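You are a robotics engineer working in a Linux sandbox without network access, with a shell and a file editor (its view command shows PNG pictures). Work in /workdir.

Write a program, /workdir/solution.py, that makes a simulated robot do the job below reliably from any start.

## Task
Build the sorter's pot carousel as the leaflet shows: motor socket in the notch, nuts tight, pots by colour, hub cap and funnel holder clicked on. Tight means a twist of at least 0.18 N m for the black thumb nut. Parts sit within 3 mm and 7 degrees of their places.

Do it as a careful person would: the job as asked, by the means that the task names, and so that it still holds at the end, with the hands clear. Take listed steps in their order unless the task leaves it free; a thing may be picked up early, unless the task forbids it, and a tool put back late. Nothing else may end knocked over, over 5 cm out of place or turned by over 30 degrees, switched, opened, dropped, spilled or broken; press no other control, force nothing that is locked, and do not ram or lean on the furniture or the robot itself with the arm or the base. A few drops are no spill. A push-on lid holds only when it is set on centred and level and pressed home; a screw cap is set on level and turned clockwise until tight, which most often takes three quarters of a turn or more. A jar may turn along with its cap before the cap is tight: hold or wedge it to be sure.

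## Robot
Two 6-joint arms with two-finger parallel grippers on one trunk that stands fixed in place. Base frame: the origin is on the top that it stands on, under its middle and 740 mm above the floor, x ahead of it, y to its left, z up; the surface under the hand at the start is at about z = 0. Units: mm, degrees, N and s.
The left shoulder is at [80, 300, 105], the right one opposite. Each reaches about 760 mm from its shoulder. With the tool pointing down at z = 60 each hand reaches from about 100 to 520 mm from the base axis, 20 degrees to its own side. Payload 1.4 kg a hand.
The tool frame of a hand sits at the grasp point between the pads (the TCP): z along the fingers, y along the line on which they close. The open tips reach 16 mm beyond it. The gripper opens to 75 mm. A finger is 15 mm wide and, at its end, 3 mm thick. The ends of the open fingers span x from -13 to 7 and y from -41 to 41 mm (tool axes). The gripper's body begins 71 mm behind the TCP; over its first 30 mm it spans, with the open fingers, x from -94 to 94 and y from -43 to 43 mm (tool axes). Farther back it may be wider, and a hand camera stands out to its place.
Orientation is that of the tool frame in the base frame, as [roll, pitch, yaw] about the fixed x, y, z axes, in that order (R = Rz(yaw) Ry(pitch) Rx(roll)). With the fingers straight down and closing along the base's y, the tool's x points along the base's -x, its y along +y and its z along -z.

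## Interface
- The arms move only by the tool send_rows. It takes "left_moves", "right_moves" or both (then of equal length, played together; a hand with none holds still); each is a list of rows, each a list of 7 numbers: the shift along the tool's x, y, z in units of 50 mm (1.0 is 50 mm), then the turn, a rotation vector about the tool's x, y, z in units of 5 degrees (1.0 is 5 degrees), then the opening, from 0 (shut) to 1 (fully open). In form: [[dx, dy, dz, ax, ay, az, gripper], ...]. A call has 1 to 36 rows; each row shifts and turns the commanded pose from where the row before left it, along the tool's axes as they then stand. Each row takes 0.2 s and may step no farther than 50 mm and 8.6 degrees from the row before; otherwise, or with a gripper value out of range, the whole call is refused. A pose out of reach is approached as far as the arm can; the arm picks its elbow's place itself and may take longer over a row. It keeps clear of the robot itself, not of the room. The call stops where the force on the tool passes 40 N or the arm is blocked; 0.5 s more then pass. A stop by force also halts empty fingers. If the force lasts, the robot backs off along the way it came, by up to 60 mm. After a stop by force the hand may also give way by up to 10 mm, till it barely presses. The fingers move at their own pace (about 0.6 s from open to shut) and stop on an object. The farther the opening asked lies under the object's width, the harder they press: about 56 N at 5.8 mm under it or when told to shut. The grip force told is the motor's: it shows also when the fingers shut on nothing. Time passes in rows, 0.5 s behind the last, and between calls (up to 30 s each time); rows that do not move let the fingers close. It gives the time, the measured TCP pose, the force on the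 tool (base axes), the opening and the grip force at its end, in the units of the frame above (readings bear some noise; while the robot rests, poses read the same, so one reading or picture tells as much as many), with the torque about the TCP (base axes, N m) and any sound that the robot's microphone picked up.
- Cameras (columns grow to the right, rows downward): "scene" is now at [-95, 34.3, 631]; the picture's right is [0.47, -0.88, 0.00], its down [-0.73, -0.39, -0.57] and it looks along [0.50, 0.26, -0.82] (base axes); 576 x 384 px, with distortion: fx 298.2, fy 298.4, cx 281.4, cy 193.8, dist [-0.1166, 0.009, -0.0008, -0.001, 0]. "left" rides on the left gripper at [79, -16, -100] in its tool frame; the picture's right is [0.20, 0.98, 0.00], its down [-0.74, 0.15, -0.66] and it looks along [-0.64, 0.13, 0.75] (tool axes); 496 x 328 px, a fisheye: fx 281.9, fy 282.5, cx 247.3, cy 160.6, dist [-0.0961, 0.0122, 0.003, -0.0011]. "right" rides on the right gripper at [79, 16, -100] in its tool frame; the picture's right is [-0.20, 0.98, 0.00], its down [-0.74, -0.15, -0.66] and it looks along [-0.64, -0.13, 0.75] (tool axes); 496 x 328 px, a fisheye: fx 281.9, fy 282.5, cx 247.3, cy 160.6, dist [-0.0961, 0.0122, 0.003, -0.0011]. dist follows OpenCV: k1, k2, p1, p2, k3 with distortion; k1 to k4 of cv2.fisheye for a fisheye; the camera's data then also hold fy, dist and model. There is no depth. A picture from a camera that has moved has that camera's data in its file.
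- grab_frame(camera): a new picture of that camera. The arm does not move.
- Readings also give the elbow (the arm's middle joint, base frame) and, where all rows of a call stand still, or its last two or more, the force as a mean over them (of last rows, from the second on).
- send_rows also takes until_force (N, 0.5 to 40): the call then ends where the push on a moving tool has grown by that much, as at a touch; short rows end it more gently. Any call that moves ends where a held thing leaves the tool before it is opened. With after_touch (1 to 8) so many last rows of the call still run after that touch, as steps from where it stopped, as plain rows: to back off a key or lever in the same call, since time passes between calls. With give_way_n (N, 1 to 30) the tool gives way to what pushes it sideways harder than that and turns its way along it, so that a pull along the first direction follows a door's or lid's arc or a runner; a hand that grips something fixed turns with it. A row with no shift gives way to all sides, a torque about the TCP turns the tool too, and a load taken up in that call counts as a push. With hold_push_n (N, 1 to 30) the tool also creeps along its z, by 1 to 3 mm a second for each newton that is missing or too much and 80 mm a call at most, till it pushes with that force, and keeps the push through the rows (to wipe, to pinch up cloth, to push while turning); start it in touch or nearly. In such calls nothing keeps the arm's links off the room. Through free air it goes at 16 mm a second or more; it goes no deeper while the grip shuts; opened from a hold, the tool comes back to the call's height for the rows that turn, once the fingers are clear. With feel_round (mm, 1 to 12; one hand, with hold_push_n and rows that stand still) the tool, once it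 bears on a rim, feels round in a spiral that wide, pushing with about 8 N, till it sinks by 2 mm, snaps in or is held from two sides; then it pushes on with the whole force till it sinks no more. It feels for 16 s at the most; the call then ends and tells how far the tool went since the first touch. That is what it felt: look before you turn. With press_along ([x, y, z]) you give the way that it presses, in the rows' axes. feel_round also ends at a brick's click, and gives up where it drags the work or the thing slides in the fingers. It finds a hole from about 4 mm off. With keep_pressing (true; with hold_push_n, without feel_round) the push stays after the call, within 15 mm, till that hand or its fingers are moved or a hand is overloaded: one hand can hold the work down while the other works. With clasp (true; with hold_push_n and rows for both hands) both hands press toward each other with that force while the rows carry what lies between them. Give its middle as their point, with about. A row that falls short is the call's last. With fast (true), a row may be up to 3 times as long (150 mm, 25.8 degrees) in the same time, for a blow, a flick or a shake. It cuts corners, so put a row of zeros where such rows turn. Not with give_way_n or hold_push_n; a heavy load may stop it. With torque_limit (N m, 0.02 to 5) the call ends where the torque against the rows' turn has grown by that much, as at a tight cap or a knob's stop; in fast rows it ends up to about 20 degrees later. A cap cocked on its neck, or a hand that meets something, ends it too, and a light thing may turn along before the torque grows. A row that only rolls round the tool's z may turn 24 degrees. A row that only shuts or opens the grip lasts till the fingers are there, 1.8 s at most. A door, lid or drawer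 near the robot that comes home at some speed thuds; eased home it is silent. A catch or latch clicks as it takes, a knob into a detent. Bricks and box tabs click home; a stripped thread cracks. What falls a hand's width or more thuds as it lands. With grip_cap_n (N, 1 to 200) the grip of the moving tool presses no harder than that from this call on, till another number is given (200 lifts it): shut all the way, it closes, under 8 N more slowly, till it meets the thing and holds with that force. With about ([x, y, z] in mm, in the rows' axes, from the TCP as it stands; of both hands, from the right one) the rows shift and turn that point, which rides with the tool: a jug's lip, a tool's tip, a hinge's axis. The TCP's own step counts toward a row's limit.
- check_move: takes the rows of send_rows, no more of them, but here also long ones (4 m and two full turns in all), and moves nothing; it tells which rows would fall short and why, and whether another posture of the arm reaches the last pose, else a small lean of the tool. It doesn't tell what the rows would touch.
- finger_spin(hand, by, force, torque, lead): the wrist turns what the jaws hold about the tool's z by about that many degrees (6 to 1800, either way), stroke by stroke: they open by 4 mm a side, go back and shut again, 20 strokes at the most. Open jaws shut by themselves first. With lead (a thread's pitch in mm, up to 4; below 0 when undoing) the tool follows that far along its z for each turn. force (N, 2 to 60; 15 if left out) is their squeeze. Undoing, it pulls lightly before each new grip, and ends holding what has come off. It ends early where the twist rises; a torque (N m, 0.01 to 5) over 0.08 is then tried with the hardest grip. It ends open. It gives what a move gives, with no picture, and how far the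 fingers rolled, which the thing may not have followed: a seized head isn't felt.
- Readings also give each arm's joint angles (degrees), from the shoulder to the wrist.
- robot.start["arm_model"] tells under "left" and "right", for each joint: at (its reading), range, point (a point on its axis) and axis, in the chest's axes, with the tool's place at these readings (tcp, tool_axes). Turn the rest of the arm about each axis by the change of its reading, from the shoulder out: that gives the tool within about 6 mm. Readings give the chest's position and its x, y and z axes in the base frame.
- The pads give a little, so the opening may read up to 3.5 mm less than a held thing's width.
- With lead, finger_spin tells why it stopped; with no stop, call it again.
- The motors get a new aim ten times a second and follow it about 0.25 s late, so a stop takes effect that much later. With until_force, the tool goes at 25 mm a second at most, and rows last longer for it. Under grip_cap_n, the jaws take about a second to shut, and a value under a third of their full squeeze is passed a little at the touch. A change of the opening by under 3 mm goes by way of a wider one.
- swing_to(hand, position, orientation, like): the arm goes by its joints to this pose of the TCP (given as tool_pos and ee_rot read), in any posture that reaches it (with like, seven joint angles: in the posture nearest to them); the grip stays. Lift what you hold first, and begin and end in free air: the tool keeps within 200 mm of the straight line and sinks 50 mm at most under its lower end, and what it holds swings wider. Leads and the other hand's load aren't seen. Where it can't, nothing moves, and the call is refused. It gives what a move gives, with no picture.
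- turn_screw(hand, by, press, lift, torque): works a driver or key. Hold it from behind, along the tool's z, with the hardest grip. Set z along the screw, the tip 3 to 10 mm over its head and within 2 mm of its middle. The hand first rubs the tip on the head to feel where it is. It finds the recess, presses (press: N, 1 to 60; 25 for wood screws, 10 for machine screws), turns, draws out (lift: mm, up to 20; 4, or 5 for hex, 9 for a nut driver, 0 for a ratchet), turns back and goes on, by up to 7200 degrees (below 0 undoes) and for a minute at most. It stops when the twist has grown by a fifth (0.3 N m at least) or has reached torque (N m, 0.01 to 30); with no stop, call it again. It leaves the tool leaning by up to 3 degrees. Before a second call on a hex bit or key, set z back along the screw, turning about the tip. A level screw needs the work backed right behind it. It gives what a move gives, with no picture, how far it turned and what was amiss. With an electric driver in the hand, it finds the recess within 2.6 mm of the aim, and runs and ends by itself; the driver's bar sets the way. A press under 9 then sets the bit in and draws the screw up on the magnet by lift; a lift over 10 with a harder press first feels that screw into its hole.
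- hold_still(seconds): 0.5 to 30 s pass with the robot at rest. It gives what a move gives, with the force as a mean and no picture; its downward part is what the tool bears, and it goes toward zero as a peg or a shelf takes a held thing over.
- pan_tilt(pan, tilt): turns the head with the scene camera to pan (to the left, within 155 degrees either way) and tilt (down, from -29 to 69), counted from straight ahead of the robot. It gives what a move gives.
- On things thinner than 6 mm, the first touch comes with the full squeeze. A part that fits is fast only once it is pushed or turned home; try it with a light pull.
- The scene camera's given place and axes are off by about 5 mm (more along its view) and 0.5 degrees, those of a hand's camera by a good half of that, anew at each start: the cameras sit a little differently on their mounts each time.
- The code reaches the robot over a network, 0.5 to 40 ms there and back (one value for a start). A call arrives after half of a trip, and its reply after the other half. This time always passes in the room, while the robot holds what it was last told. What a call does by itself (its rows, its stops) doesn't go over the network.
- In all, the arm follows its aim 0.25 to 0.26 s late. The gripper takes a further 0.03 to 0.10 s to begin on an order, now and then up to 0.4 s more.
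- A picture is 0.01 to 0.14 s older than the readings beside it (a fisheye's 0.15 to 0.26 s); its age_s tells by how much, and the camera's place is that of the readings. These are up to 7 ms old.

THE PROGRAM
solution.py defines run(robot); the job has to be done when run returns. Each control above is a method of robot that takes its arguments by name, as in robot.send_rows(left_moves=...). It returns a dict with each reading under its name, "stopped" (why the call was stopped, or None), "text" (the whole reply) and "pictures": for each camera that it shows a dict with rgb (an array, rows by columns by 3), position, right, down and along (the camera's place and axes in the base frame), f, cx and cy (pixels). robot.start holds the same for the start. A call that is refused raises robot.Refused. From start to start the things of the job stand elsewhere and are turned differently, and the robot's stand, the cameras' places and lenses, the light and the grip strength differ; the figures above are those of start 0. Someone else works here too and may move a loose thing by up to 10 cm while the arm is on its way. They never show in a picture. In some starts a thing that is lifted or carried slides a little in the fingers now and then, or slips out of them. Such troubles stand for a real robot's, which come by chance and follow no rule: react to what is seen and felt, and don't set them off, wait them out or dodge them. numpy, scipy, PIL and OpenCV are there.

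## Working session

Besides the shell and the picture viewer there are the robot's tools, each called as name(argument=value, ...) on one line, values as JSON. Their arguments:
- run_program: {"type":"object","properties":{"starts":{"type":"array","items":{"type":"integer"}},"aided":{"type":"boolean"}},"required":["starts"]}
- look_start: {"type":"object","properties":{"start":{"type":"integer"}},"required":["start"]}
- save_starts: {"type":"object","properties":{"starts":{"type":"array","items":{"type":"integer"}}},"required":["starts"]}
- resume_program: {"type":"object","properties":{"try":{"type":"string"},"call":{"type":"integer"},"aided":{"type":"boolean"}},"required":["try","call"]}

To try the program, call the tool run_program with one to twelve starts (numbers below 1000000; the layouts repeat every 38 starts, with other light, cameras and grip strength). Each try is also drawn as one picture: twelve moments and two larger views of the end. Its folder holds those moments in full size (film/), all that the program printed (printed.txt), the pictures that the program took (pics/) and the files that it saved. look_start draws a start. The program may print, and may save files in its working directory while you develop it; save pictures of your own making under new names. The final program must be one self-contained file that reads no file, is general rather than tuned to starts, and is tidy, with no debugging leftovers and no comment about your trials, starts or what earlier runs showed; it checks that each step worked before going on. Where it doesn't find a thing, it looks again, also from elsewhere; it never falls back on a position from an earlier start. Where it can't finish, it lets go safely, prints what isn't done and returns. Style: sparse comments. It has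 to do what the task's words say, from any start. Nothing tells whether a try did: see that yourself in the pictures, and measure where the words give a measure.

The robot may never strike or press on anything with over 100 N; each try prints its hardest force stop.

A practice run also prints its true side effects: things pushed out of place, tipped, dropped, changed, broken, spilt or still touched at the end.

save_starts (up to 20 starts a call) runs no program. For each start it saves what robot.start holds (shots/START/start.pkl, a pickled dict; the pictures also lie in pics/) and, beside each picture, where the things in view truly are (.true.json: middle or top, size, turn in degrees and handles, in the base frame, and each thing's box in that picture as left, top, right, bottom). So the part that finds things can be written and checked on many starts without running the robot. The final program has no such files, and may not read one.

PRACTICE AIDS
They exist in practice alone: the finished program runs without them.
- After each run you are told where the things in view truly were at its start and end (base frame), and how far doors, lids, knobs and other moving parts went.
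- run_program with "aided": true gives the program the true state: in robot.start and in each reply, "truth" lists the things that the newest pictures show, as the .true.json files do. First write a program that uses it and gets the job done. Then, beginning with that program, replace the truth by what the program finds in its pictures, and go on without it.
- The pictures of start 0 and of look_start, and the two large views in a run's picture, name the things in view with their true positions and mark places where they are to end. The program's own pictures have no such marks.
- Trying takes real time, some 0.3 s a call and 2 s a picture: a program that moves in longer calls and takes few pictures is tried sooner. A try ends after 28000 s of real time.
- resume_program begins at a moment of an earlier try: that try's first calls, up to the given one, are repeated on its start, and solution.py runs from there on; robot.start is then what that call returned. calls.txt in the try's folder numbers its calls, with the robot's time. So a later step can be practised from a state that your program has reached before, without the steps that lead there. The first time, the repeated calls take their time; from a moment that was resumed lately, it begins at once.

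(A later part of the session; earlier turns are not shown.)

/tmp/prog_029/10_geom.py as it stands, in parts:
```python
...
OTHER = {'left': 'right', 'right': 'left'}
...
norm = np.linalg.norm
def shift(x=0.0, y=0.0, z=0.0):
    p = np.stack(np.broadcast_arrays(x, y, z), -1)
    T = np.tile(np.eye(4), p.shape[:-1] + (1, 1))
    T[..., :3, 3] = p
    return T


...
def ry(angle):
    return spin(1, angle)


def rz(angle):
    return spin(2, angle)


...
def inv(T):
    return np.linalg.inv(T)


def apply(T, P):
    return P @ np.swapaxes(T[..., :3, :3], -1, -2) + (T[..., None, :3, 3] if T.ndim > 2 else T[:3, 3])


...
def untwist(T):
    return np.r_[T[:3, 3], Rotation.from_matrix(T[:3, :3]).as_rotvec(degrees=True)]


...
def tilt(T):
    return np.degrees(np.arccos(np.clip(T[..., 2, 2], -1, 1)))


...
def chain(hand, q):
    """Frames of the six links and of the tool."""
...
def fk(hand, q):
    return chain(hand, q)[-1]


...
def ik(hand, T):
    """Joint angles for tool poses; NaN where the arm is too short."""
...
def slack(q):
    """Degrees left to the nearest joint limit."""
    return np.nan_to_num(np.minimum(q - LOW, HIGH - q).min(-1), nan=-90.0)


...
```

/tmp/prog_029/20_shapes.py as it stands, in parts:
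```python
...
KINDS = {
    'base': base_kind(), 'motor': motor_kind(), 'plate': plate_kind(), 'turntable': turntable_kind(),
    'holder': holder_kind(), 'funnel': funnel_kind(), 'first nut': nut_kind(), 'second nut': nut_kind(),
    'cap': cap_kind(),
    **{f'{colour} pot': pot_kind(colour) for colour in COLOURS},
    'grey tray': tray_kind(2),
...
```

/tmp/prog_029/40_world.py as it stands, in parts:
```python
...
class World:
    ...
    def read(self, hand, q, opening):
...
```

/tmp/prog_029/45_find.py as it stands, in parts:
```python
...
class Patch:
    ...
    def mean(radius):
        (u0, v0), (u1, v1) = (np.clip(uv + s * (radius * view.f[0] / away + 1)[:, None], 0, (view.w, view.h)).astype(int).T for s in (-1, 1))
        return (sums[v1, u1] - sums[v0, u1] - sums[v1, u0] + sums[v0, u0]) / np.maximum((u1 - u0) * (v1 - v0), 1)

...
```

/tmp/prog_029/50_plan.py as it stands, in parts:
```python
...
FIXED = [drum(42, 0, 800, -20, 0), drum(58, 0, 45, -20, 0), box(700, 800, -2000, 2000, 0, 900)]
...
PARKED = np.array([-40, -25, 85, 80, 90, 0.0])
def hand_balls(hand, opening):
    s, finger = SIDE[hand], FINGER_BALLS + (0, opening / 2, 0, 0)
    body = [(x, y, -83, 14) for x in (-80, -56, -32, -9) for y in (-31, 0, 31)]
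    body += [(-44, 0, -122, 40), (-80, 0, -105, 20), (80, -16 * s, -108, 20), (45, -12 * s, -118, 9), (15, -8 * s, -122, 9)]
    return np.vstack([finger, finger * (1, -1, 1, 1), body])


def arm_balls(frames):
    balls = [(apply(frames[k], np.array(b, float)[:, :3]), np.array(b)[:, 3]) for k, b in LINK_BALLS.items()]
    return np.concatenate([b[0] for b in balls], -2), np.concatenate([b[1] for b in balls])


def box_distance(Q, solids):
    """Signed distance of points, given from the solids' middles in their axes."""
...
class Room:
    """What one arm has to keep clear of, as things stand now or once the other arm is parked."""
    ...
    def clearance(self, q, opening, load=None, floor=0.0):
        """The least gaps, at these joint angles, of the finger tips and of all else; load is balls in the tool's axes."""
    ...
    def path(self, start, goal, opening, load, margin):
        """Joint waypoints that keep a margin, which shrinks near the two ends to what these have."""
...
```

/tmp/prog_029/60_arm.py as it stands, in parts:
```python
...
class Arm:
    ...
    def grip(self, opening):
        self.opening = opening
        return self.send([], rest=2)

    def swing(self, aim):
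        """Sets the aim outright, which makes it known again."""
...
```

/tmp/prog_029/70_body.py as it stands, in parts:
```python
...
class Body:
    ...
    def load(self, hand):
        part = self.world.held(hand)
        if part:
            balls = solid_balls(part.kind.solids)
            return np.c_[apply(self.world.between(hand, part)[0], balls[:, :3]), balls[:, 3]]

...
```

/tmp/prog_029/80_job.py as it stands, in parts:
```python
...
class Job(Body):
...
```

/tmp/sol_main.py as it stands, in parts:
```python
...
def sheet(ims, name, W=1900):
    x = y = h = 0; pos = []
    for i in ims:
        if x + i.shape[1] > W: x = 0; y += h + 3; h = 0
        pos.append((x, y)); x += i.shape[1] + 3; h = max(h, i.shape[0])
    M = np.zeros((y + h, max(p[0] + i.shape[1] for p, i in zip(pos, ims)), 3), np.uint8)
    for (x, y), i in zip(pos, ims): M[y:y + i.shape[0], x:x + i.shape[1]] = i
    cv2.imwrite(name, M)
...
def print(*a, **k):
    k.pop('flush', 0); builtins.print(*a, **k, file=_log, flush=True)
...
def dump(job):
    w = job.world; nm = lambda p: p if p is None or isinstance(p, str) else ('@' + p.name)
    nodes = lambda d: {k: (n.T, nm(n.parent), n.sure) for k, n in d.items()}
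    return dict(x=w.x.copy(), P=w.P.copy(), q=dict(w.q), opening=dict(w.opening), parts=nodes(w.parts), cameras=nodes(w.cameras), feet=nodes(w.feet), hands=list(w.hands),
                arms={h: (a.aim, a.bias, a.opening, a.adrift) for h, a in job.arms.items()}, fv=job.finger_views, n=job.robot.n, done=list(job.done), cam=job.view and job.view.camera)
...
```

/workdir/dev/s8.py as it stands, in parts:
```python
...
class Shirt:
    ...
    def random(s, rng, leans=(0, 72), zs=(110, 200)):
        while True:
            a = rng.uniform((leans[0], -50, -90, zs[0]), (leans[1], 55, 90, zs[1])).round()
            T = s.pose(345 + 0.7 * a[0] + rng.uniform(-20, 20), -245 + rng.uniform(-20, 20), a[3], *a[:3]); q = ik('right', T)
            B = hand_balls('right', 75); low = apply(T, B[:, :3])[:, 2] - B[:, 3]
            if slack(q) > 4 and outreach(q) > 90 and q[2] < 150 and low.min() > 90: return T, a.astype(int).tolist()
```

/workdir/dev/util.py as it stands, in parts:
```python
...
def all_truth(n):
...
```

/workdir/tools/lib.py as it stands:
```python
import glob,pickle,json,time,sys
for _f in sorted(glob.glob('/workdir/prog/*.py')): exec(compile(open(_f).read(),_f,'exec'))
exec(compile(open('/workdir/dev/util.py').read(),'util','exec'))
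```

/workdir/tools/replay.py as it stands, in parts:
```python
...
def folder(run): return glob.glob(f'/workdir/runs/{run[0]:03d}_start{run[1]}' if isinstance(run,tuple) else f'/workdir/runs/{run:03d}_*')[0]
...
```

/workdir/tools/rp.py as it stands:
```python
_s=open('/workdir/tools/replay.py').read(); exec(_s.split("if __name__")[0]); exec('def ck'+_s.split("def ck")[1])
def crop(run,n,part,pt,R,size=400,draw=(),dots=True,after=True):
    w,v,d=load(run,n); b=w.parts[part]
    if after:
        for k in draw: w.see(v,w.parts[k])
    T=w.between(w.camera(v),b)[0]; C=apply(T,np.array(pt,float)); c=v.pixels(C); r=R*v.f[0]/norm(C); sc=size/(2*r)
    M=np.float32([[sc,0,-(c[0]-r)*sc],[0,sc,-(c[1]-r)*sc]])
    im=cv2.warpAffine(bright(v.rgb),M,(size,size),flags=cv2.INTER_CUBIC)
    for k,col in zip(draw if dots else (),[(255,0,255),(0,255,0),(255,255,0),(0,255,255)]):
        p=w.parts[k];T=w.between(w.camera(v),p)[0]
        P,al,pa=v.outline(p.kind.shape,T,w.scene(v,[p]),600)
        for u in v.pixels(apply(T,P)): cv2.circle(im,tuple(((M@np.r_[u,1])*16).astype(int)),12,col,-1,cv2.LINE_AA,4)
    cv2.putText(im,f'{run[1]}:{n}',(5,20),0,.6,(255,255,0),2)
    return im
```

run_program(starts=[111,102,80,93,96], aided=true)

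```text
start 111: the program ran to its end; ended at 378 s after 121 calls; force stops 0; side effects: none; picture: runs/030_start111/film.png
truly, at the start (base frame, mm): carousel base middle [230.0, 57.0, 94.0], turned -148.0 degrees; stepper motor middle [144.0, -155.0, 49.0], turned 126.0 degrees; motor plate middle [342.0, -198.0, 15.0], turned -90.0 degrees; turntable middle [358.0, 376.0, 15.0], turned -89.0 degrees; red sorting pot middle [140.0, 225.0, 18.0], turned -78.0 degrees; yellow sorting pot middle [405.0, 212.0, 22.0], turned 1.0 degrees; green sorting pot middle [188.0, 344.0, 18.0], turned -114.0 degrees; blue sorting pot middle [254.0, 244.0, 22.0], turned 24.0 degrees; feed funnel middle [550.0, -249.0, 23.0], turned -143.0 degrees; black thumb nut middle [258.0, -238.0, 11.0], turned -90.0 degrees; black thumb nut middle [289.0, -295.0, 11.0], turned -37.0 degrees; hub cap middle [478.0, 173.0, 8.0], turned 157.0 degrees; funnel holder middle [435.0, -204.0, 14.0], turned -90.0 degrees; grey pot tray middle [350.0, 333.0, 5.0], turned -90.0 degrees; white motor tray middle [350.0, -233.0, 20.0], turned -90.0 degrees; shirt basket middle [340.0, -532.0, 40.0], turned 180.0 degrees
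truly, at the end (base frame, mm): carousel base middle [230.0, 57.0, 94.0], turned -148.0 degrees; stepper motor middle [144.0, -155.0, 49.0], turned 126.0 degrees; motor plate middle [342.0, -198.0, 15.0], turned -90.0 degrees; turntable middle [358.0, 376.0, 15.0], turned -89.0 degrees; red sorting pot middle [140.0, 225.0, 18.0], turned -78.0 degrees; yellow sorting pot middle [405.0, 212.0, 22.0], turned 1.0 degrees; green sorting pot middle [188.0, 344.0, 18.0], turned -114.0 degrees; blue sorting pot middle [254.0, 244.0, 22.0], turned 24.0 degrees; feed funnel middle [550.0, -249.0, 23.0], turned -143.0 degrees; black thumb nut middle [258.0, -238.0, 11.0], turned -90.0 degrees; black thumb nut middle [289.0, -295.0, 11.0], turned -37.0 degrees; hub cap middle [478.0, 173.0, 8.0], turned 157.0 degrees; funnel holder middle [435.0, -204.0, 14.0], turned -90.0 degrees; white motor tray middle [350.0, -233.0, 20.0], turned -90.0 degrees; grey pot tray middle [350.0, 333.0, 5.0], turned -90.0 degrees; shirt basket middle [340.0, -532.0, 40.0], turned 180.0 degrees
left

start 102: the program ran to its end; ended at 377 s after 121 calls; force stops 0; side effects: none; picture: runs/030_start102/film.png
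truly, at the start (base frame, mm): carousel base middle [341.0, 95.0, 94.0], turned 0.0 degrees; stepper motor middle [181.0, -103.0, 49.0], turned 111.0 degrees; motor plate middle [350.0, -154.0, 15.0], turned -90.0 degrees; turntable middle [388.0, 375.0, 15.0], turned -90.0 degrees; red sorting pot middle [245.0, 298.0, 22.0], turned -40.0 degrees; yellow sorting pot middle [358.0, 233.0, 22.0], turned -90.0 degrees; green sorting pot middle [253.0, 404.0, 22.0], turned 139.0 degrees; blue sorting pot middle [252.0, 224.0, 22.0], turned 6.0 degrees; feed funnel middle [493.0, -355.0, 19.0], turned -145.0 degrees; black thumb nut middle [147.0, -195.0, 7.0], turned 109.0 degrees; black thumb nut middle [243.0, -295.0, 11.0], turned 92.0 degrees; hub cap middle [406.0, 230.0, 12.0], turned 90.0 degrees; funnel holder middle [436.0, -176.0, 14.0], turned -25.0 degrees; grey pot tray middle [350.0, 333.0, 5.0], turned -90.0 degrees; white motor tray middle [358.0, -189.0, 20.0], turned -90.0 degrees; shirt basket middle [340.0, -532.0, 40.0], turned 180.0 degrees
truly, at the end (base frame, mm): carousel base middle [341.0, 95.0, 94.0], turned 0.0 degrees; stepper motor middle [181.0, -103.0, 49.0], turned 111.0 degrees; motor plate middle [350.0, -154.0, 15.0], turned -90.0 degrees; turntable middle [388.0, 375.0, 15.0], turned -90.0 degrees; red sorting pot middle [245.0, 298.0, 22.0], turned -40.0 degrees; yellow sorting pot middle [358.0, 233.0, 22.0], turned -90.0 degrees; green sorting pot middle [253.0, 404.0, 22.0], turned 139.0 degrees; blue sorting pot middle [252.0, 224.0, 22.0], turned 6.0 degrees; feed funnel middle [493.0, -355.0, 19.0], turned -145.0 degrees; black thumb nut middle [147.0, -195.0, 7.0], turned 109.0 degrees; black thumb nut middle [243.0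, -295.0, 11.0], turned 92.0 degrees; hub cap middle [406.0, 230.0, 12.0], turned 90.0 degrees; funnel holder middle [436.0, -176.0, 14.0], turned -25.0 degrees; grey pot tray middle [350.0, 333.0, 5.0], turned -90.0 degrees; white motor tray middle [358.0, -189.0, 20.0], turned -90.0 degrees; teal club t-shirt middle [331.0, -542.0, 39.0], its own corners (two of the hem, then the upper outer ends) [[412.0, -547.0, 6.0], [336.0, -565.0, 5.0], [315.0, -444.0, 5.0], [392.0, -615.0, 7.0]], the middle of its top edge [239.0, -489.0, 6.0], 17% lying open
right

start 80: the program ran to its end; ended at 378 s after 121 calls; force stops 0; side effects: none; picture: runs/030_start80/film.png
truly, at the start (base frame, mm): carousel base middle [282.0, 251.0, 94.0], turned -25.0 degrees; stepper motor middle [136.0, 71.0, 49.0], turned -12.0 degrees; motor plate middle [342.0, 2.0, 15.0], turned -90.0 degrees; turntable middle [388.0, 575.0, 15.0], turned -90.0 degrees; red sorting pot middle [183.0, 452.0, 18.0], turned -79.0 degrees; yellow sorting pot middle [358.0, 433.0, 22.0], turned -90.0 degrees; green sorting pot middle [237.0, 582.0, 22.0], turned 85.0 degrees; blue sorting pot middle [281.0, 412.0, 22.0], turned -161.0 degrees; feed funnel middle [438.0, -121.0, 31.0], turned -90.0 degrees; black thumb nut middle [92.0, -12.0, 7.0], turned 93.0 degrees; black thumb nut middle [299.0, -122.0, 11.0], turned 147.0 degrees; hub cap middle [431.0, 403.0, 12.0], turned 151.0 degrees; funnel holder middle [434.0, -25.0, 14.0], turned 58.0 degrees; teal club t-shirt middle [331.0, -342.0, 39.0], its own corners (two of the hem, then the upper outer ends) [[412.0, -347.0, 6.0], [336.0, -365.0, 5.0], [315.0, -244.0, 5.0], [392.0, -415.0, 7.0]], the middle of its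 top edge [239.0, -290.0, 6.0], 17% lying open; shirt basket middle [340.0, -332.0, 40.0], turned 180.0 degrees; blue plug middle [207.0, 734.0, 7.0], turned -180.0 degrees
truly, at the end (base frame, mm): carousel base middle [282.0, 251.0, 94.0], turned -25.0 degrees; stepper motor middle [136.0, 71.0, 49.0], turned -12.0 degrees; motor plate middle [342.0, 2.0, 15.0], turned -90.0 degrees; turntable middle [388.0, 575.0, 15.0], turned -90.0 degrees; red sorting pot middle [183.0, 452.0, 18.0], turned -79.0 degrees; yellow sorting pot middle [358.0, 433.0, 22.0], turned -90.0 degrees; green sorting pot middle [237.0, 582.0, 22.0], turned 85.0 degrees; blue sorting pot middle [281.0, 412.0, 22.0], turned -161.0 degrees; feed funnel middle [438.0, -121.0, 31.0], turned -90.0 degrees; black thumb nut middle [92.0, -12.0, 7.0], turned 93.0 degrees; black thumb nut middle [299.0, -122.0, 11.0], turned 147.0 degrees; hub cap middle [431.0, 403.0, 12.0], turned 151.0 degrees; funnel holder middle [434.0, -25.0, 14.0], turned 58.0 degrees; blue plug middle [207.0, 734.0, 7.0], turned -180.0 degrees; yellow plug middle [155.0, 732.0, 7.0], turned 180.0 degrees; teal club t-shirt middle [331.0, -342.0, 39.0], its own corners (two of the hem, then the upper outer ends) [[412.0, -347.0, 6.0], [336.0, -365.0, 5.0], [315.0, -244.0, 5.0], [392.0, -415.0, 7.0]], the middle of its top edge [239.0, -290.0, 6.0], 17% lying open
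right

start 93: the program ran to its end; ended at 375 s after 121 calls; force stops 0; side effects: none; picture: runs/030_start93/film.png
truly, at the start (base frame, mm): carousel base middle [285.0, 152.0, 94.0], turned -83.0 degrees; stepper motor middle [265.0, -69.0, 53.0], turned 71.0 degrees; motor plate middle [342.0, -98.0, 15.0], turned -90.0 degrees; turntable middle [388.0, 475.0, 15.0], turned -90.0 degrees; red sorting pot middle [248.0, 448.0, 22.0], turned -90.0 degrees; yellow sorting pot middle [365.0, 343.0, 22.0], turned 110.0 degrees; green sorting pot middle [142.0, 472.0, 18.0], turned -134.0 degrees; blue sorting pot middle [235.0, 384.0, 22.0], turned -100.0 degrees; feed funnel middle [395.0, -233.0, 28.0], turned 27.0 degrees; black thumb nut middle [222.0, -170.0, 12.0], turned 94.0 degrees; black thumb nut middle [130.0, -91.0, 7.0], turned 173.0 degrees; hub cap middle [479.0, 255.0, 8.0], turned 101.0 degrees; funnel holder middle [437.0, -137.0, 14.0], turned 67.0 degrees; teal club t-shirt middle [331.0, -442.0, 39.0], its own corners (two of the hem, then the upper outer ends) [[412.0, -447.0, 6.0], [336.0, -465.0, 5.0], [315.0, -344.0, 5.0], [392.0, -515.0, 7.0]], the middle of its top edge [239.0, -389.0, 6.0], 17% lying open; shirt basket middle [340.0, -432.0, 40.0], turned 180.0 degrees; grey pot tray middle [350.0, 433.0, 5.0], turned -90.0 degrees
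truly, at the end (base frame, mm): carousel base middle [285.0, 152.0, 94.0], turned -83.0 degrees; stepper motor middle [265.0, -69.0, 53.0], turned 71.0 degrees; motor plate middle [342.0, -98.0, 15.0], turned -90.0 degrees; turntable middle [388.0, 475.0, 15.0], turned -90.0 degrees; red sorting pot middle [248.0, 448.0, 22.0], turned -90.0 degrees; yellow sorting pot middle [365.0, 343.0, 22.0], turned 110.0 degrees; green sorting pot middle [142.0, 472.0, 18.0], turned -134.0 degrees; blue sorting pot middle [235.0, 384.0, 22.0], turned -100.0 degrees; feed funnel middle [395.0, -233.0, 28.0], turned 27.0 degrees; black thumb nut middle [222.0, -170.0, 12.0], turned 94.0 degrees; black thumb nut middle [130.0, -91.0, 7.0], turned 173.0 degrees; hub cap middle [479.0, 255.0, 8.0], turned 101.0 degrees; funnel holder middle [437.0, -137.0, 14.0], turned 67.0 degrees; grey pot tray middle [350.0, 433.0, 5.0], turned -90.0 degrees; teal club t-shirt middle [331.0, -442.0, 39.0], its own corners (two of the hem, then the upper outer ends) [[412.0, -447.0, 6.0], [336.0, -465.0, 5.0], [315.0, -344.0, 5.0], [392.0, -515.0, 7.0]], the middle of its top edge [239.0, -389.0, 6.0], 17% lying open; shirt basket middle [340.0, -432.0, 40.0], turned 180.0 degrees
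right

start 96: the program ran to its end; ended at 379 s after 121 calls; force stops 0; side effects: none; picture: runs/030_start96/film.png
truly, at the start (base frame, mm): carousel base middle [364.0, -84.0, 94.0], turned -6.0 degrees; stepper motor middle [282.0, -256.0, 53.0], turned -179.0 degrees; motor plate middle [342.0, -298.0, 15.0], turned -90.0 degrees; turntable middle [388.0, 275.0, 15.0], turned -90.0 degrees; red sorting pot middle [153.0, 201.0, 18.0], turned -101.0 degrees; yellow sorting pot middle [380.0, 112.0, 22.0], turned -146.0 degrees; green sorting pot middle [61.0, 158.0, 18.0], turned 69.0 degrees; blue sorting pot middle [300.0, 44.0, 18.0], turned 6.0 degrees; feed funnel middle [435.0, -360.0, 27.0], turned -63.0 degrees; black thumb nut middle [235.0, -321.0, 11.0], turned -6.0 degrees; black thumb nut middle [265.0, -466.0, 12.0], turned -26.0 degrees; hub cap middle [415.0, 26.0, 8.0], turned -5.0 degrees; funnel holder middle [527.0, -336.0, 10.0], turned 65.0 degrees; white motor tray middle [350.0, -333.0, 20.0], turned -90.0 degrees; grey pot tray middle [350.0, 233.0, 5.0], turned -90.0 degrees; green plug middle [260.0, 432.0, 7.0], turned 180.0 degrees
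truly, at the end (base frame, mm): carousel base middle [364.0, -84.0, 94.0], turned -6.0 degrees; stepper motor middle [282.0, -256.0, 53.0], turned -179.0 degrees; motor plate middle [342.0, -298.0, 15.0], turned -90.0 degrees; turntable middle [388.0, 275.0, 15.0], turned -90.0 degrees; red sorting pot middle [153.0, 201.0, 18.0], turned -101.0 degrees; yellow sorting pot middle [380.0, 112.0, 22.0], turned -146.0 degrees; green sorting pot middle [61.0, 158.0, 18.0], turned 69.0 degrees; blue sorting pot middle [300.0, 44.0, 18.0], turned 6.0 degrees; feed funnel middle [435.0, -360.0, 27.0], turned -63.0 degrees; black thumb nut middle [235.0, -321.0, 11.0], turned -6.0 degrees; black thumb nut middle [265.0, -466.0, 12.0], turned -26.0 degrees; hub cap middle [415.0, 26.0, 8.0], turned -5.0 degrees; funnel holder middle [527.0, -336.0, 10.0], turned 65.0 degrees; white motor tray middle [350.0, -333.0, 20.0], turned -90.0 degrees; grey pot tray middle [350.0, 233.0, 5.0], turned -90.0 degrees; green plug middle [260.0, 432.0, 7.0], turned 180.0 degrees
left
```

```bash
cd /workdir && export OMP_NUM_THREADS=1 OPENBLAS_NUM_THREADS=1 && cat > /tmp/a.py <<'E'
exec(open('/workdir/tools/lib.py').read())
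np.set_printoptions(precision=2,suppress=True,linewidth=170)
A=[]
for f in sorted(glob.glob('runs/030_*')):
    R=np.load(f+'/fr.npy');h=open(f+'/printed.txt').read().split()[0];A.append(R)
    k,v,before,goal,aim,q,g=R[:,0],R[:,1],R[:,2:8],R[:,8:14],R[:,14:20],R[:,20:26],R[:,26:]
    print(f[-4:],h)
    for vv in range(5):
        m=v==vv; e=(q-goal)[m]; d=(fk(h,q[m])-fk(h,goal[m]))[:,:3,3]
        print('  v',vv,'mean',e.mean(0),'sd',e.std(0),'xy %.1f z %.1f'%(np.sqrt((d[:,:2]**2).sum(1).mean()),np.sqrt((d[:,2]**2).mean())))
    m=(v==4)[:,None]&(np.abs(goal-before)>1); F=np.sign(goal-before)*(aim-q)
    print('  F',np.array([F[m[:,j],j].mean() for j in range(6)]),'sd',np.array([F[m[:,j],j].std() for j in range(6)]),'J2 fit',np.polyfit(np.abs(g[m[:,1],1]),F[m[:,1],1],1))
E
python3 /tmp/a.py
```

```text
t102 right
  v 0 mean [ 0.1   0.23 -0.3  -0.04 -0.06  0.02] sd [0.11 0.29 0.77 0.4  0.12 0.16] xy 3.4 z 2.7
  v 1 mean [ 0.03  0.32 -0.41  0.19 -0.09 -0.03] sd [0.14 0.33 0.61 0.27 0.15 0.18] xy 1.4 z 2.6
  v 2 mean [ 0.05  0.4  -0.51  0.22 -0.05  0.11] sd [0.19 0.61 1.11 0.5  0.15 0.16] xy 3.2 z 3.7
  v 3 mean [ 0.06  0.34 -0.39 -0.01 -0.    0.03] sd [0.2  0.39 1.05 0.38 0.14 0.21] xy 4.1 z 3.4
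  v 4 mean [ 0.08  0.31 -0.09 -0.04 -0.04  0.07] sd [0.19 0.61 0.58 0.37 0.19 0.2 ] xy 1.8 z 3.5
  F [0.29 0.84 0.65 0.3  0.43 0.41] sd [0.17 0.53 0.59 0.38 0.17 0.22] J2 fit [0.12 0.06]
t111 left
  v 0 mean [ 0.17  0.32 -0.31  0.18  0.03  0.13] sd [0.1  0.23 0.7  0.35 0.09 0.13] xy 1.5 z 2.3
  v 1 mean [ 0.11  0.3  -0.26  0.16  0.02  0.07] sd [0.11 0.32 0.52 0.32 0.1  0.17] xy 1.2 z 2.4
  v 2 mean [ 0.16  0.38 -0.44  0.28  0.02  0.23] sd [0.13 0.32 0.67 0.37 0.12 0.13] xy 1.6 z 1.9
  v 3 mean [ 0.09  0.43 -0.48  0.28  0.04  0.08] sd [0.1  0.51 0.89 0.44 0.08 0.2 ] xy 1.5 z 2.0
  v 4 mean [ 0.14  0.29 -0.24  0.2   0.03  0.12] sd [0.11 0.49 0.75 0.46 0.18 0.18] xy 1.5 z 3.0
  F [0.23 0.69 0.46 0.29 0.44 0.32] sd [0.19 0.48 0.62 0.56 0.13 0.22] J2 fit [0.08 0.14]
rt80 right
  v 0 mean [ 0.04  0.59 -0.9   0.68 -0.11 -0.04] sd [0.19 0.54 0.93 0.55 0.13 0.19] xy 1.4 z 1.9
  v 1 mean [ 0.    0.34 -0.56  0.46 -0.15 -0.1 ] sd [0.12 0.32 0.61 0.34 0.13 0.19] xy 1.0 z 1.6
  v 2 mean [-0.    0.61 -0.91  0.67 -0.16  0.02] sd [0.13 0.38 0.84 0.5  0.11 0.13] xy 1.3 z 2.0
  v 3 mean [ 0.02  0.44 -0.7   0.62 -0.1  -0.03] sd [0.19 0.34 0.65 0.37 0.12 0.24] xy 1.7 z 2.2
  v 4 mean [ 0.07  0.17 -0.25  0.26 -0.11  0.  ] sd [0.23 0.38 0.56 0.41 0.18 0.22] xy 1.8 z 2.2
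  F [0.3  0.64 0.59 0.3  0.43 0.48] sd [0.12 0.43 0.61 0.43 0.16 0.21] J2 fit [0.06 0.18]
rt93 right
  v 0 mean [ 0.05  0.16 -0.35  0.36  0.02 -0.02] sd [0.1  0.25 0.63 0.37 0.14 0.13] xy 0.9 z 2.0
  v 1 mean [ 0.01  0.23 -0.5   0.49 -0.02 -0.04] sd [0.12 0.22 0.61 0.31 0.1  0.18] xy 1.0 z 1.8
  v 2 mean [-0.    0.24 -0.35  0.39 -0.01  0.05] sd [0.1  0.25 0.41 0.29 0.1  0.13] xy 0.8 z 1.6
  v 3 mean [-0.03  0.43 -0.71  0.52 -0.02 -0.06] sd [0.13 0.51 1.22 0.69 0.13 0.12] xy 1.0 z 1.8
  v 4 mean [ 0.04  0.19 -0.31  0.29  0.06 -0.  ] sd [0.15 0.37 0.42 0.33 0.19 0.21] xy 1.3 z 2.6
  F [0.21 0.71 0.51 0.5  0.42 0.48] sd [0.14 0.38 0.42 0.45 0.16 0.17] J2 fit [0.08 0.14]
rt96 left
  v 0 mean [ 0.06  0.39 -0.36  0.3  -0.01  0.03] sd [0.11 0.33 0.58 0.34 0.14 0.14] xy 0.9 z 2.2
  v 1 mean [ 0.09  0.29 -0.37  0.35  0.02  0.05] sd [0.13 0.31 0.65 0.39 0.09 0.15] xy 1.1 z 1.5
  v 2 mean [ 0.09  0.31 -0.41  0.34 -0.04  0.12] sd [0.11 0.37 0.64 0.36 0.1  0.15] xy 1.1 z 1.5
  v 3 mean [ 0.07  0.31 -0.46  0.35 -0.01  0.03] sd [0.09 0.36 0.82 0.47 0.09 0.15] xy 1.0 z 2.6
  v 4 mean [ 0.03  0.24 -0.14  0.18 -0.04  0.01] sd [0.13 0.37 0.46 0.33 0.2  0.14] xy 1.4 z 2.5
  F [0.21 0.69 0.48 0.35 0.44 0.36] sd [0.12 0.43 0.48 0.42 0.16 0.15] J2 fit [0.05 0.34]
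```

```bash
cd /workdir && export OMP_NUM_THREADS=1 OPENBLAS_NUM_THREADS=1 && cat > /tmp/a.py <<'E'
exec(open('/workdir/tools/lib.py').read())
np.set_printoptions(precision=2,suppress=True,linewidth=170)
D=[];E=[]
for f in sorted(glob.glob('runs/030_*')):
    R=np.load(f+'/fr.npy');h=open(f+'/printed.txt').read().split()[0]
    goal,q=R[:,8:14],R[:,20:26]
    D.append((fk(h,q)-fk(h,goal))[:,:3,3].reshape(8,5,3,3));E.append((q-goal).reshape(8,5,3,6)); G=goal.reshape(8,15,6)[:,0]
D,E=np.array(D),np.array(E)
for k in np.argsort(G[:,2]):
    d=D[:,k]; mean=d[:,:4].mean((1,2),keepdims=True)
    print('q2,q3',G[k,1:3].round(),'mean xz',mean[:,0,0,[0,2]].round(1).ravel(),'| sd by v: xy',np.sqrt(((d-mean)[...,:2]**2).sum(-1).mean((0,2))),'z',np.sqrt(((d-mean)[...,2]**2).mean((0,2))),'eq',E[:,k,:4].mean((0,1,2))[1:4])
k=1;print(E[0,k,:,:,1:4].reshape(15,3).T);print(E[1,k,:,:,1:4].reshape(15,3).T)
E
python3 /tmp/a.py
```

```text
q2,q3 [44. 32.] mean xz [ 5.6  3.5  0.8  0.5 -0.2 -0.9 -0.4  0.9  0.1 -0.5] | sd by v: xy [2.71 2.09 2.87 3.49 2.41] z [3.24 3.46 4.28 4.5  4.34] eq [ 0.85 -1.72  0.77]
q2,q3 [40. 40.] mean xz [ 1.  -1.3  0.8 -0.8  0.7 -0.5  0.1  0.1  0.2 -0.2] | sd by v: xy [0.81 0.86 1.05 1.09 1.62] z [2.47 2.75 3.2  2.59 3.62] eq [ 0.56 -0.91  0.57]
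q2,q3 [35. 44.] mean xz [ 0.6 -2.   0.4 -1.9  0.1 -1.1 -0.1  0.2  0.  -1.9] | sd by v: xy [1.04 0.75 0.87 1.06 1.37] z [2.21 1.71 2.32 2.42 4.13] eq [ 0.36 -0.35  0.28]
q2,q3 [21. 61.] mean xz [-0.2 -0.8  0.4 -1.1  0.2  0.4 -0.3 -0.4  0.3 -0.6] | sd by v: xy [0.94 1.06 0.88 1.   1.8 ] z [1.45 1.35 1.09 1.31 1.91] eq [ 0.28 -0.33  0.29]
q2,q3 [ 4. 86.] mean xz [ 0.3 -1.   0.5 -1.4 -0.  -0.5 -0.4  0.3 -0.1 -1.3] | sd by v: xy [0.89 0.96 0.9  0.88 1.5 ] z [0.94 1.13 0.97 1.02 1.18] eq [ 0.29 -0.23  0.29]
q2,q3 [ 0. 91.] mean xz [ 0.3 -0.7  0.  -1.6  0.4  0.7 -0.7 -0.3 -0.4  0. ] | sd by v: xy [0.97 0.86 0.79 1.33 1.24] z [0.77 0.77 0.65 0.65 1.74] eq [ 0.18 -0.15  0.19]
q2,q3 [-14.  99.] mean xz [ 0.2 -0.3  0.5 -0.6 -0.1  0.9 -0.1  0.4 -0.1 -0.5] | sd by v: xy [0.75 0.79 0.76 1.1  0.98] z [0.64 0.85 0.53 0.73 0.95] eq [ 0.2 -0.2  0.2]
q2,q3 [-29. 114.] mean xz [-0.4 -0.4 -0.3 -0.5 -0.6 -0.4 -0.5 -0.7 -0.3 -0.4] | sd by v: xy [1.01 0.83 0.67 0.97 1.11] z [0.55 0.64 0.88 0.73 0.84] eq [0.09 0.01 0.13]
[[ 0.29 -0.08 -0.02  0.65  1.04  0.5   0.06  0.48  0.98  0.8   0.3   0.6  -0.31  0.83  0.8 ]
 [ 0.76 -0.08 -0.16 -0.99 -0.97  0.18 -0.49 -0.96 -0.59 -0.8  -0.57  0.17  0.38  0.48 -0.07]
 [-0.5   0.22  0.12  0.49  0.76 -0.1   0.42  0.49  0.5   0.43  0.12 -0.14 -0.47 -0.17  0.16]]
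[[ 0.41  0.32  0.06  0.39  0.44  0.01  0.37  0.66  0.22  0.86  0.55  0.27  0.36  0.67  0.98]
 [-0.42  0.31 -0.46 -0.29 -0.46  0.77  0.17 -0.72 -0.71 -0.45 -0.33 -0.35 -1.53  0.3  -0.51]
 [ 0.42 -0.09  0.24  0.23  0.28 -0.53 -0.15  0.35  0.44  0.35  0.34  0.26  0.74 -0.21  0.22]]
```

```bash
cd /workdir; export OMP_NUM_THREADS=1 OPENBLAS_NUM_THREADS=1; grep -h "would meet" runs/02[569]*/log.txt | cut -c1-200; cat > /tmp/a.py <<'E'
exec(open('/workdir/tools/rp.py').read())
import os
np.set_printoptions(precision=0,suppress=True,linewidth=170)
for s,h,ns in ((80,'left',(316,319,324,327)),(85,'left',(82,85,91,94)),(96,'right',(414,417,486,489))):
    for n in ns:
        while not os.path.exists(f'{folder((29,s))}/v{n}.pkl'): n+=1
        w,v,d=load((29,s),n); q=w.q[h]
        print(s,n,'q',q,'tcp',fk(h,q)[:3,3],'x',fk(h,q)[:3,0]*100,'z',fk(h,q)[:3,2]*100,'clear',np.ravel(Room(w,h).clearance(q,w.opening[h])),w.opening[h], w.q[OTHER[h]])
E
python3 /tmp/a.py; sed -n '/^CK 225/,$p' runs/029_start85/log.txt | head -12 | cut -c1-150; grep "find.*nut" runs/029_start85/log.txt
```

```text
   TEXT 73 send_rows right hand out of reach, approached as far as the arm can: row 11 (row 11: the arm would meet the other arm; short by 12.0 mm and 2.0 degrees)
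   TEXT 317 send_rows left hand out of reach, approached as far as the arm can: row 4 (row 4: the arm would meet the robot's body; short by 5.0 mm and 1.0 degrees)
   TEXT 325 send_rows left hand out of reach, approached as far as the arm can: row 2 (row 2: the arm would meet the robot's body; short by 7.0 mm and 0.0 degrees)
   TEXT 83 send_rows left hand out of reach, approached as far as the arm can: row 3 (row 3: the arm would meet the robot's body; short by 5.0 mm and 1.0 degrees)
   TEXT 92 send_rows left hand out of reach, approached as far as the arm can: row 2 (row 2: the arm would meet the robot's body; short by 5.0 mm and 1.0 degrees)
   TEXT 415 send_rows right hand out of reach, approached as far as the arm can: row 1 (row 1: the arm would meet the robot's body; short by 8.0 mm and 1.0 degrees)
   TEXT 487 send_rows right hand out of reach, approached as far as the arm can: row 3 (row 3: the arm would meet the other arm; short by 8.0 mm and 1.0 degrees)
80 316 q [84. 21. 97. 60. 89.  7.] tcp [ 87. -23.  47.] x [-22.  97.  -3.] z [  -1.   -4. -100.] clear [18. 30.] 41.6 [-40. -26.  85.  80.  90.   0.]
80 322 q [ 87.  19.  89.  71.  89. -20.] tcp [ 88. -21.  96.] x [30. 95. -3.] z [  -1.   -3. -100.] clear [45. 17.] 41.6 [-40. -26.  85.  80.  90.   0.]
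80 324 q [ 88.  20.  99.  59.  89. -20.] tcp [ 84. -20.  44.] x [30. 95. -4.] z [  -2.   -4. -100.] clear [15. 16.] 41.6 [-40. -26.  85.  80.  90.   0.]
80 331 q [ 67.   9. 108.  62.  74.  86.] tcp [100. -16.  86.] x [-91. -31.  27.] z [-24. -13. -96.] clear [52. 31.] 74.6 [-40. -26.  85.  80.  90.   0.]
85 82 q [ 81.  44.  60.  63.  76. -41.] tcp [ 123. -173.   46.] x [ 52.  79. -32.] z [-20. -24. -95.] clear [15.  8.] 42.0 [-40. -25.  84.  80.  90.   0.]
85 91 q [ 81.  55.  41.  84. 100.  78.] tcp [ 117. -176.   46.] x [-98.   6. -17.] z [ 17.   2. -99.] clear [12. 10.] 42.0 [-40. -25.  85.  80.  90.  -0.]
85 91 q [ 81.  55.  41.  84. 100.  78.] tcp [ 117. -176.   46.] x [-98.   6. -17.] z [ 17.   2. -99.] clear [12. 10.] 42.0 [-40. -25.  85.  80.  90.  -0.]
85 96 q [ 80.  41.  57.  71.  78. -42.] tcp [ 136. -151.   84.] x [ 51.  82. -27.] z [-17. -22. -96.] clear [27. 26.] 75.0 [-40. -25.  85.  80.  90.  -0.]
96 414 q [84. 45. 49. 85. 89. 85.] tcp [ 64. 160.  93.] x [-100.    2.    1.] z [  -1.    2. -100.] clear [36. 13.] 59.4 [-40. -25.  85.  80.  90.  -0.]
96 420 q [-40. -25.  84.  80.  91.   0.] tcp [ 221. -438.  311.] x [-57.  49. -66.] z [ 50. -43. -75.] clear [198.  96.] 59.4 [ 91. -34. 129.  72.  95.  34.]
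96 486 q [79. 49. 50. 63. 91.  4.] tcp [152. 194.  61.] x [-24. -92. -31.] z [  7.  31. -95.] clear [8. 7.] 59.4 [-40. -26.  80.  84.  90.   0.]
96 495 q [ 81.  49.  47.  68. 108.  48.] tcp [154. 201.  70.] x [-79. -47. -40.] z [ 34.  22. -92.] clear [15. 14.] 59.4 [-40. -25.  85.  80.  90.   0.]
CK 225 second nut  t=507 cpu=85 real=958
[225] TROUBLE no grasp brings the second nut to its place
[225] TROUBLE no grasp brings the second nut to its place
  look 229 r SECOND 0.51
  find second nut right [201. -51.   5.] yaw 1 tilt 22
[229] TROUBLE no grasp brings the second nut to its place
[229] TROUBLE no grasp brings the second nut to its place
[229] TROUBLE no grasp brings the second nut to its place
Stopped: the second nut could not be mounted (no grasp brings the second nut to its place).
Not done: second nut, turntable, cap, blue pot, green pot, yellow pot, red pot, holder, funnel.
  find first nut scene [ 110. -187.    7.] yaw 0 tilt 0
  find second nut scene [201. -52.   6.] yaw 5 tilt 16
  find first nut right False
  find second nut right [201. -51.   5.] yaw 1 tilt 22
```

```bash
cd /workdir && export OMP_NUM_THREADS=1 OPENBLAS_NUM_THREADS=1; cat > /tmp/a.py <<'E'
exec(open('/workdir/tools/rp.py').read())
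import os
np.set_printoptions(precision=0,suppress=True,linewidth=170)
def gaps(h,q,op):
    fr=chain(h,q);A,r=arm_balls(fr);B=hand_balls(h,op);P=np.vstack([A,apply(fr[6],B[:,:3])]);r=np.r_[r,B[:,3]]
    S=np.array(FIXED,float);out=[]
    for k in (0,1,3 if h=='left' else 5):
        g=box_distance(P-S[k,:3],S[k])-r; out+=[(round(g.min()),int(g.argmin()))]
    return out
for s,h,ns in ((80,'left',(316,324)),(85,'left',(82,91)),(96,'right',(414,486))):
    for n in ns:
        w,v,d=load((29,s),n); print(s,n,gaps(h,w.q[h],w.opening[h]))
R=np.load('/tmp/fr.npy');G=np.array([[g[0] for g in gaps('right' if r[1] else 'left',r[4:10],45)] for r in R])
for k in range(3):
    o=np.argsort(G[:,k])[:14];print([(int(R[i,0]),int(R[i,2]),int(G[i,k])) for i in o])
w,v,d=load((29,85),229)
ims=[crop((29,85),229,'second nut',(0,0,7),45,500,('second nut','white tray'),after=False),crop((29,85),229,'second nut',(0,0,7),45,500)]
sheet(ims,'view/a.png',1700)
E
python3 /tmp/a.py
```

```text
80 316 [(30, 103), (26, 73), (134, 1)]
80 324 [(12, 7), (22, 70), (132, 1)]
85 82 [(38, 5), (132, 93), (29, 57)]
85 91 [(34, 5), (137, 41), (43, 103)]
96 414 [(27, 5), (97, 60), (41, 56)]
96 486 [(45, 5), (118, 119), (19, 57)]
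[(80, 324, 12), (80, 322, 14), (80, 341, 18), (80, 335, 18), (80, 344, 18), (80, 339, 19), (80, 333, 22), (94, 114, 23), (94, 101, 24), (111, 44, 24), (111, 47, 24), (111, 38, 25), (111, 40, 25), (94, 106, 25)]
[(80, 324, 20), (80, 316, 24), (80, 341, 31), (80, 344, 31), (80, 339, 33), (80, 335, 34), (80, 322, 44), (80, 314, 49), (87, 90, 52), (80, 333, 52), (80, 331, 52), (87, 93, 54), (87, 88, 57), (105, 490, 60)]
[(111, 40, 18), (111, 44, 18), (111, 38, 24), (96, 486, 26), (85, 82, 29), (111, 47, 30), (102, 111, 31), (102, 109, 32), (96, 478, 36), (102, 114, 38), (102, 105, 38), (96, 497, 40), (96, 495, 40), (96, 499, 41)]
```

View /workdir/view/a.png

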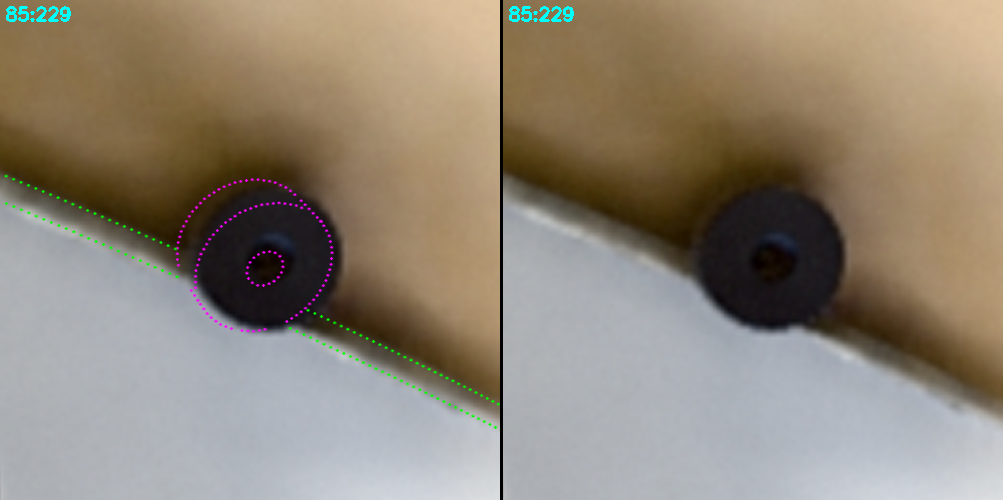

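```bash
cd /workdir && export OMP_NUM_THREADS=1 OPENBLAS_NUM_THREADS=1; sed -n 1,60p dev/util.py; cat > /tmp/a.py <<'E'
exec(open('/workdir/tools/lib.py').read())
np.set_printoptions(precision=1,suppress=True,linewidth=170)
for n in range(38):
    t=all_truth(n)
    for k,T in t.items():
        if k in KINDS and not KINDS[k].rough and k!='funnel':
            mid=apply(T,KINDS[k].shape.middle); z=apply(T,KINDS[k].shape.points)[:,2].min()
            if tilt(T)>2 or (k!='plate' and min(abs(z),abs(z-4))>1.2):
                tr=[(kk,apply(inv(TT),mid)[:2]) for kk,TT in t.items() if 'tray' in kk and norm(TT[:2,3]-mid[:2])<230]
                print(n,k,mid,'tilt',round(tilt(T)),'axis',T[:3,2]*10,'low',round(z,1),tr)
E
python3 /tmp/a.py
```

```text
import pickle, time, os, sys
np.set_printoptions(precision=2, suppress=True, linewidth=170)
TRUE = {'carousel base': ('base', (-25, 0, -93.5)), 'stepper motor': ('motor', (0, 3.5, -48.5)), 'motor plate': ('plate', (0, 0, -3)),
        'black thumb nut': ('nut', (0, 0, -7)), 'hub cap': ('cap', (0, 0, -8)), 'turntable': ('turntable', (0, 0, -11)),
        'funnel holder': ('holder', (34.4, 0, -10)), 'feed funnel': ('funnel', (0, 0, -23)),
        'grey pot tray': ('grey tray', (0, 0, -5)), 'white motor tray': ('white tray', (0, 0, -20)), 'shirt basket': ('basket', (0, 0, -40)),
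        'carousel leaflet': ('leaflet', (0, 0, 0)), **{f'{c} sorting pot': (f'{c} pot', (0, 0, -18)) for c in COLOURS}}
def true_poses(truth):
    out = {}
    for t in truth or []:
        if t['name'] not in TRUE: continue
        n, off = TRUE[t['name']]
        if n == 'nut': n = 'second nut' if 'first nut' in out else 'first nut'
        T = shift(*t['centre']) @ rz(t['yaw'] + (90 if 'tray' in n else 0)) @ shift(*off)
        if n == 'leaflet': T = shift(t['centre'][0] - 96, t['centre'][1], 0) @ rz(t['yaw'] + 90) @ ry(27)
        if n == 'funnel' and t.get('tilt', 0) > 3: T = shift(*t['centre']) @ rz(t['yaw']) @ ry(t['tilt']) @ shift(*off)
        out[n] = T
    return out
def bright(rgb):
    im = rgb[..., ::-1].astype(np.float32) / 255
    return (np.clip(im / np.percentile(im, 99), 0, 1) ** 0.8 * 255).astype(np.uint8)
def overlay(w, v, sc=2, label='', parts=None):
    im = cv2.resize(bright(v.rgb), None, fx=sc, fy=sc, interpolation=cv2.INTER_CUBIC)
    for p in parts or w.known():
        T = w.between(w.camera(v), p)[0]
        P, a, pa = v.outline(p.kind.shape, T, w.scene(v, [p]), most=int(np.clip(900 * p.kind.shape.radius / norm(T[:3, 3]), 25, 300)))
        for u in v.pixels(apply(T, P)):
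            cv2.circle(im, (int((u[0] + .5) * sc * 16 - 8), int((u[1] + .5) * sc * 16 - 8)), 10, (255, 0, 255), -1, cv2.LINE_AA, 4)
    cv2.putText(im, label, (3, 14), 0, .5, (0, 0, 0), 3); cv2.putText(im, label, (3, 14), 0, .5, (0, 255, 255))
    return im
def sheet(ims, name, W=1900):
    x = y = h = 0; pos = []
    for i in ims:
        if x + i.shape[1] > W: x = 0; y += h + 3; h = 0
        pos.append((x, y)); x += i.shape[1] + 3; h = max(h, i.shape[0])
    M = np.zeros((y + h, max(p[0] + i.shape[1] for p, i in zip(pos, ims)), 3), np.uint8)
    for (x, y), i in zip(pos, ims): M[y:y + i.shape[0], x:x + i.shape[1]] = i
    cv2.imwrite(name, M)
def qfine(r, hand):
    q = np.delete(r[hand + '_joint angles'], 2); p = fk(hand, q)[:3, 3]; J = jacobian(hand, q, p)[:3]
    return q + J.T @ np.linalg.solve(J @ J.T + 2 * np.eye(3), r[hand + '_tool_pos'] - p)
def all_truth(n):
    import json, glob
    seen = {}; nuts = []
    for f in sorted(glob.glob(f'/workdir/shots/{n % 38}/pics/*.true.json')):
        t = json.load(open(f))
        for x in (t if isinstance(t, list) else t['things']):
            if 'nut' in x['name']:
                if all(norm(np.subtract(x['centre'], o['centre'])) > 8 for o in nuts): nuts.append(x)
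            else: seen[x['name']] = x
    TP = true_poses([*seen.values(), *nuts]); y = TP['plate'][1, 3]
    TP.setdefault('white tray', TP['plate'] @ rz(90) @ shift(8, -35, -12))
    TP.setdefault('grey tray', TP['turntable'] @ rz(90) @ shift(-38, -42, -4))
    TP.setdefault('basket', shift(340, y - 334, 0)); TP.setdefault('leaflet', shift(515, y + 238, 0) @ ry(27))
    return TP
9 first nut [201. -51.   9.] tilt 0 axis [ 0.  0. 10.] low 2.0 [('white tray', array([-149.,  -18.]))]
24 second nut [ 211. -182.   13.] tilt 0 axis [ 0.  0. 10.] low 6.0 [('white tray', array([-139.,  -49.]))]
```

```bash
cd /workdir && python3 - <<'E'
import json,glob
for n in range(38):
    seen={}
    for f in sorted(glob.glob(f'shots/{n}/pics/*.true.json')):
        t=json.load(open(f))
        for x in (t if isinstance(t,list) else t['things']): seen[x['name'],tuple(x['centre'])]=x
    py=[x['centre'] for x in seen.values() if x['name']=='motor plate'][0]
    for x in seen.values():
        if x.get('tilt',0)>1 and 'leaflet' not in x['name']: print(n,x['name'],x['centre'],'tilt',x['tilt'],'in tray',round(x['centre'][0]-py[0]-8),round(x['centre'][1]-py[1]+35))
E
```

```text
3 black thumb nut [224.0, -427.0, 12.0] tilt 7 in tray -126 -94
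3 green plug [260.0, 432.0, 7.0] tilt 90 in tray -90 765
4 blue plug [207.0, 734.0, 7.0] tilt 90 in tray -143 767
7 feed funnel [463.0, -152.0, 24.0] tilt 73 in tray 113 -19
9 feed funnel [517.0, -148.0, 20.0] tilt 73 in tray 167 -115
9 black thumb nut [201.0, -51.0, 9.0] tilt 26 in tray -149 -18
11 feed funnel [371.0, -123.0, 23.0] tilt 62 in tray 21 -90
11 yellow plug [155.0, 732.0, 7.0] tilt 90 in tray -195 765
14 black thumb nut [225.0, -143.0, 12.0] tilt 8 in tray -129 -13
16 green plug [260.0, 432.0, 7.0] tilt 90 in tray -90 765
16 blue plug [207.0, 434.0, 7.0] tilt 90 in tray -143 767
17 feed funnel [395.0, -233.0, 28.0] tilt 8 in tray 45 -100
17 black thumb nut [222.0, -170.0, 12.0] tilt 7 in tray -128 -37
18 black thumb nut [313.0, -467.0, 12.0] tilt 8 in tray -37 -134
18 green plug [260.0, 432.0, 7.0] tilt 90 in tray -90 765
20 black thumb nut [265.0, -466.0, 12.0] tilt 8 in tray -85 -133
20 green plug [260.0, 432.0, 7.0] tilt 90 in tray -90 765
24 feed funnel [576.0, -156.0, 23.0] tilt 180 in tray 226 -23
26 feed funnel [493.0, -355.0, 19.0] tilt 62 in tray 135 -166
29 feed funnel [513.0, -223.0, 19.0] tilt 62 in tray 163 -90
30 feed funnel [571.0, -19.0, 23.0] tilt 180 in tray 221 -86
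36 black thumb nut [243.0, -65.0, 12.0] tilt 7 in tray -107 -132
```

```bash
cd /workdir && cat > dev/keep.py <<'E'
def run(robot):
    job = Job(robot); rng = np.random.default_rng(2); out = []
    for arm in job.arms.values(): arm.swing(arm.q + (0, -6, -10, -3, 0, 0))
    for arm in job.arms.values(): arm.swing(PARKED)
    hand = 'left'; job.arms[hand].swing(np.array([40, 10, 75, 70, 90, 0.0])); job.arms[hand].grip(42); now = job.arms[hand].aim
    while len(out) < 420:
        T = shift(60, 300, 0) @ rz(-55) @ shift(rng.uniform(230, 560), 0, rng.uniform(18, 60) if rng.random() < .6 else rng.uniform(60, 220)) @ ry(180 - rng.uniform(-15, 45))
        q = ik(hand, T); q[4:] = rng.uniform(68, 112), rng.uniform(-112, 112); q[0] = 55
        if not slack(q) > 3 or q[2] < 34 or fk(hand, q)[2, 3] < 14: continue
        way = [*np.linspace(now, q, 5), *[q + (1.5 * k, 0, 0, 0, 0, 0) for k in range(1, 33)]]
        P = fk(hand, np.array(way)); rows = [[*(untwist(D) / (50, 50, 50, 5, 5, 5)).tolist(), 42 / 75] for D in inv(P[:-1]) @ P[1:]]
        try: out.append((q, robot.check_move(left_moves=rows)['text']))
        except robot.Refused as e: out.append((q, 'refused ' + str(e)))
    pickle.dump(out, open('keep.pkl', 'wb'))
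E
./mk keep
```

```text
2227 solution.py
```

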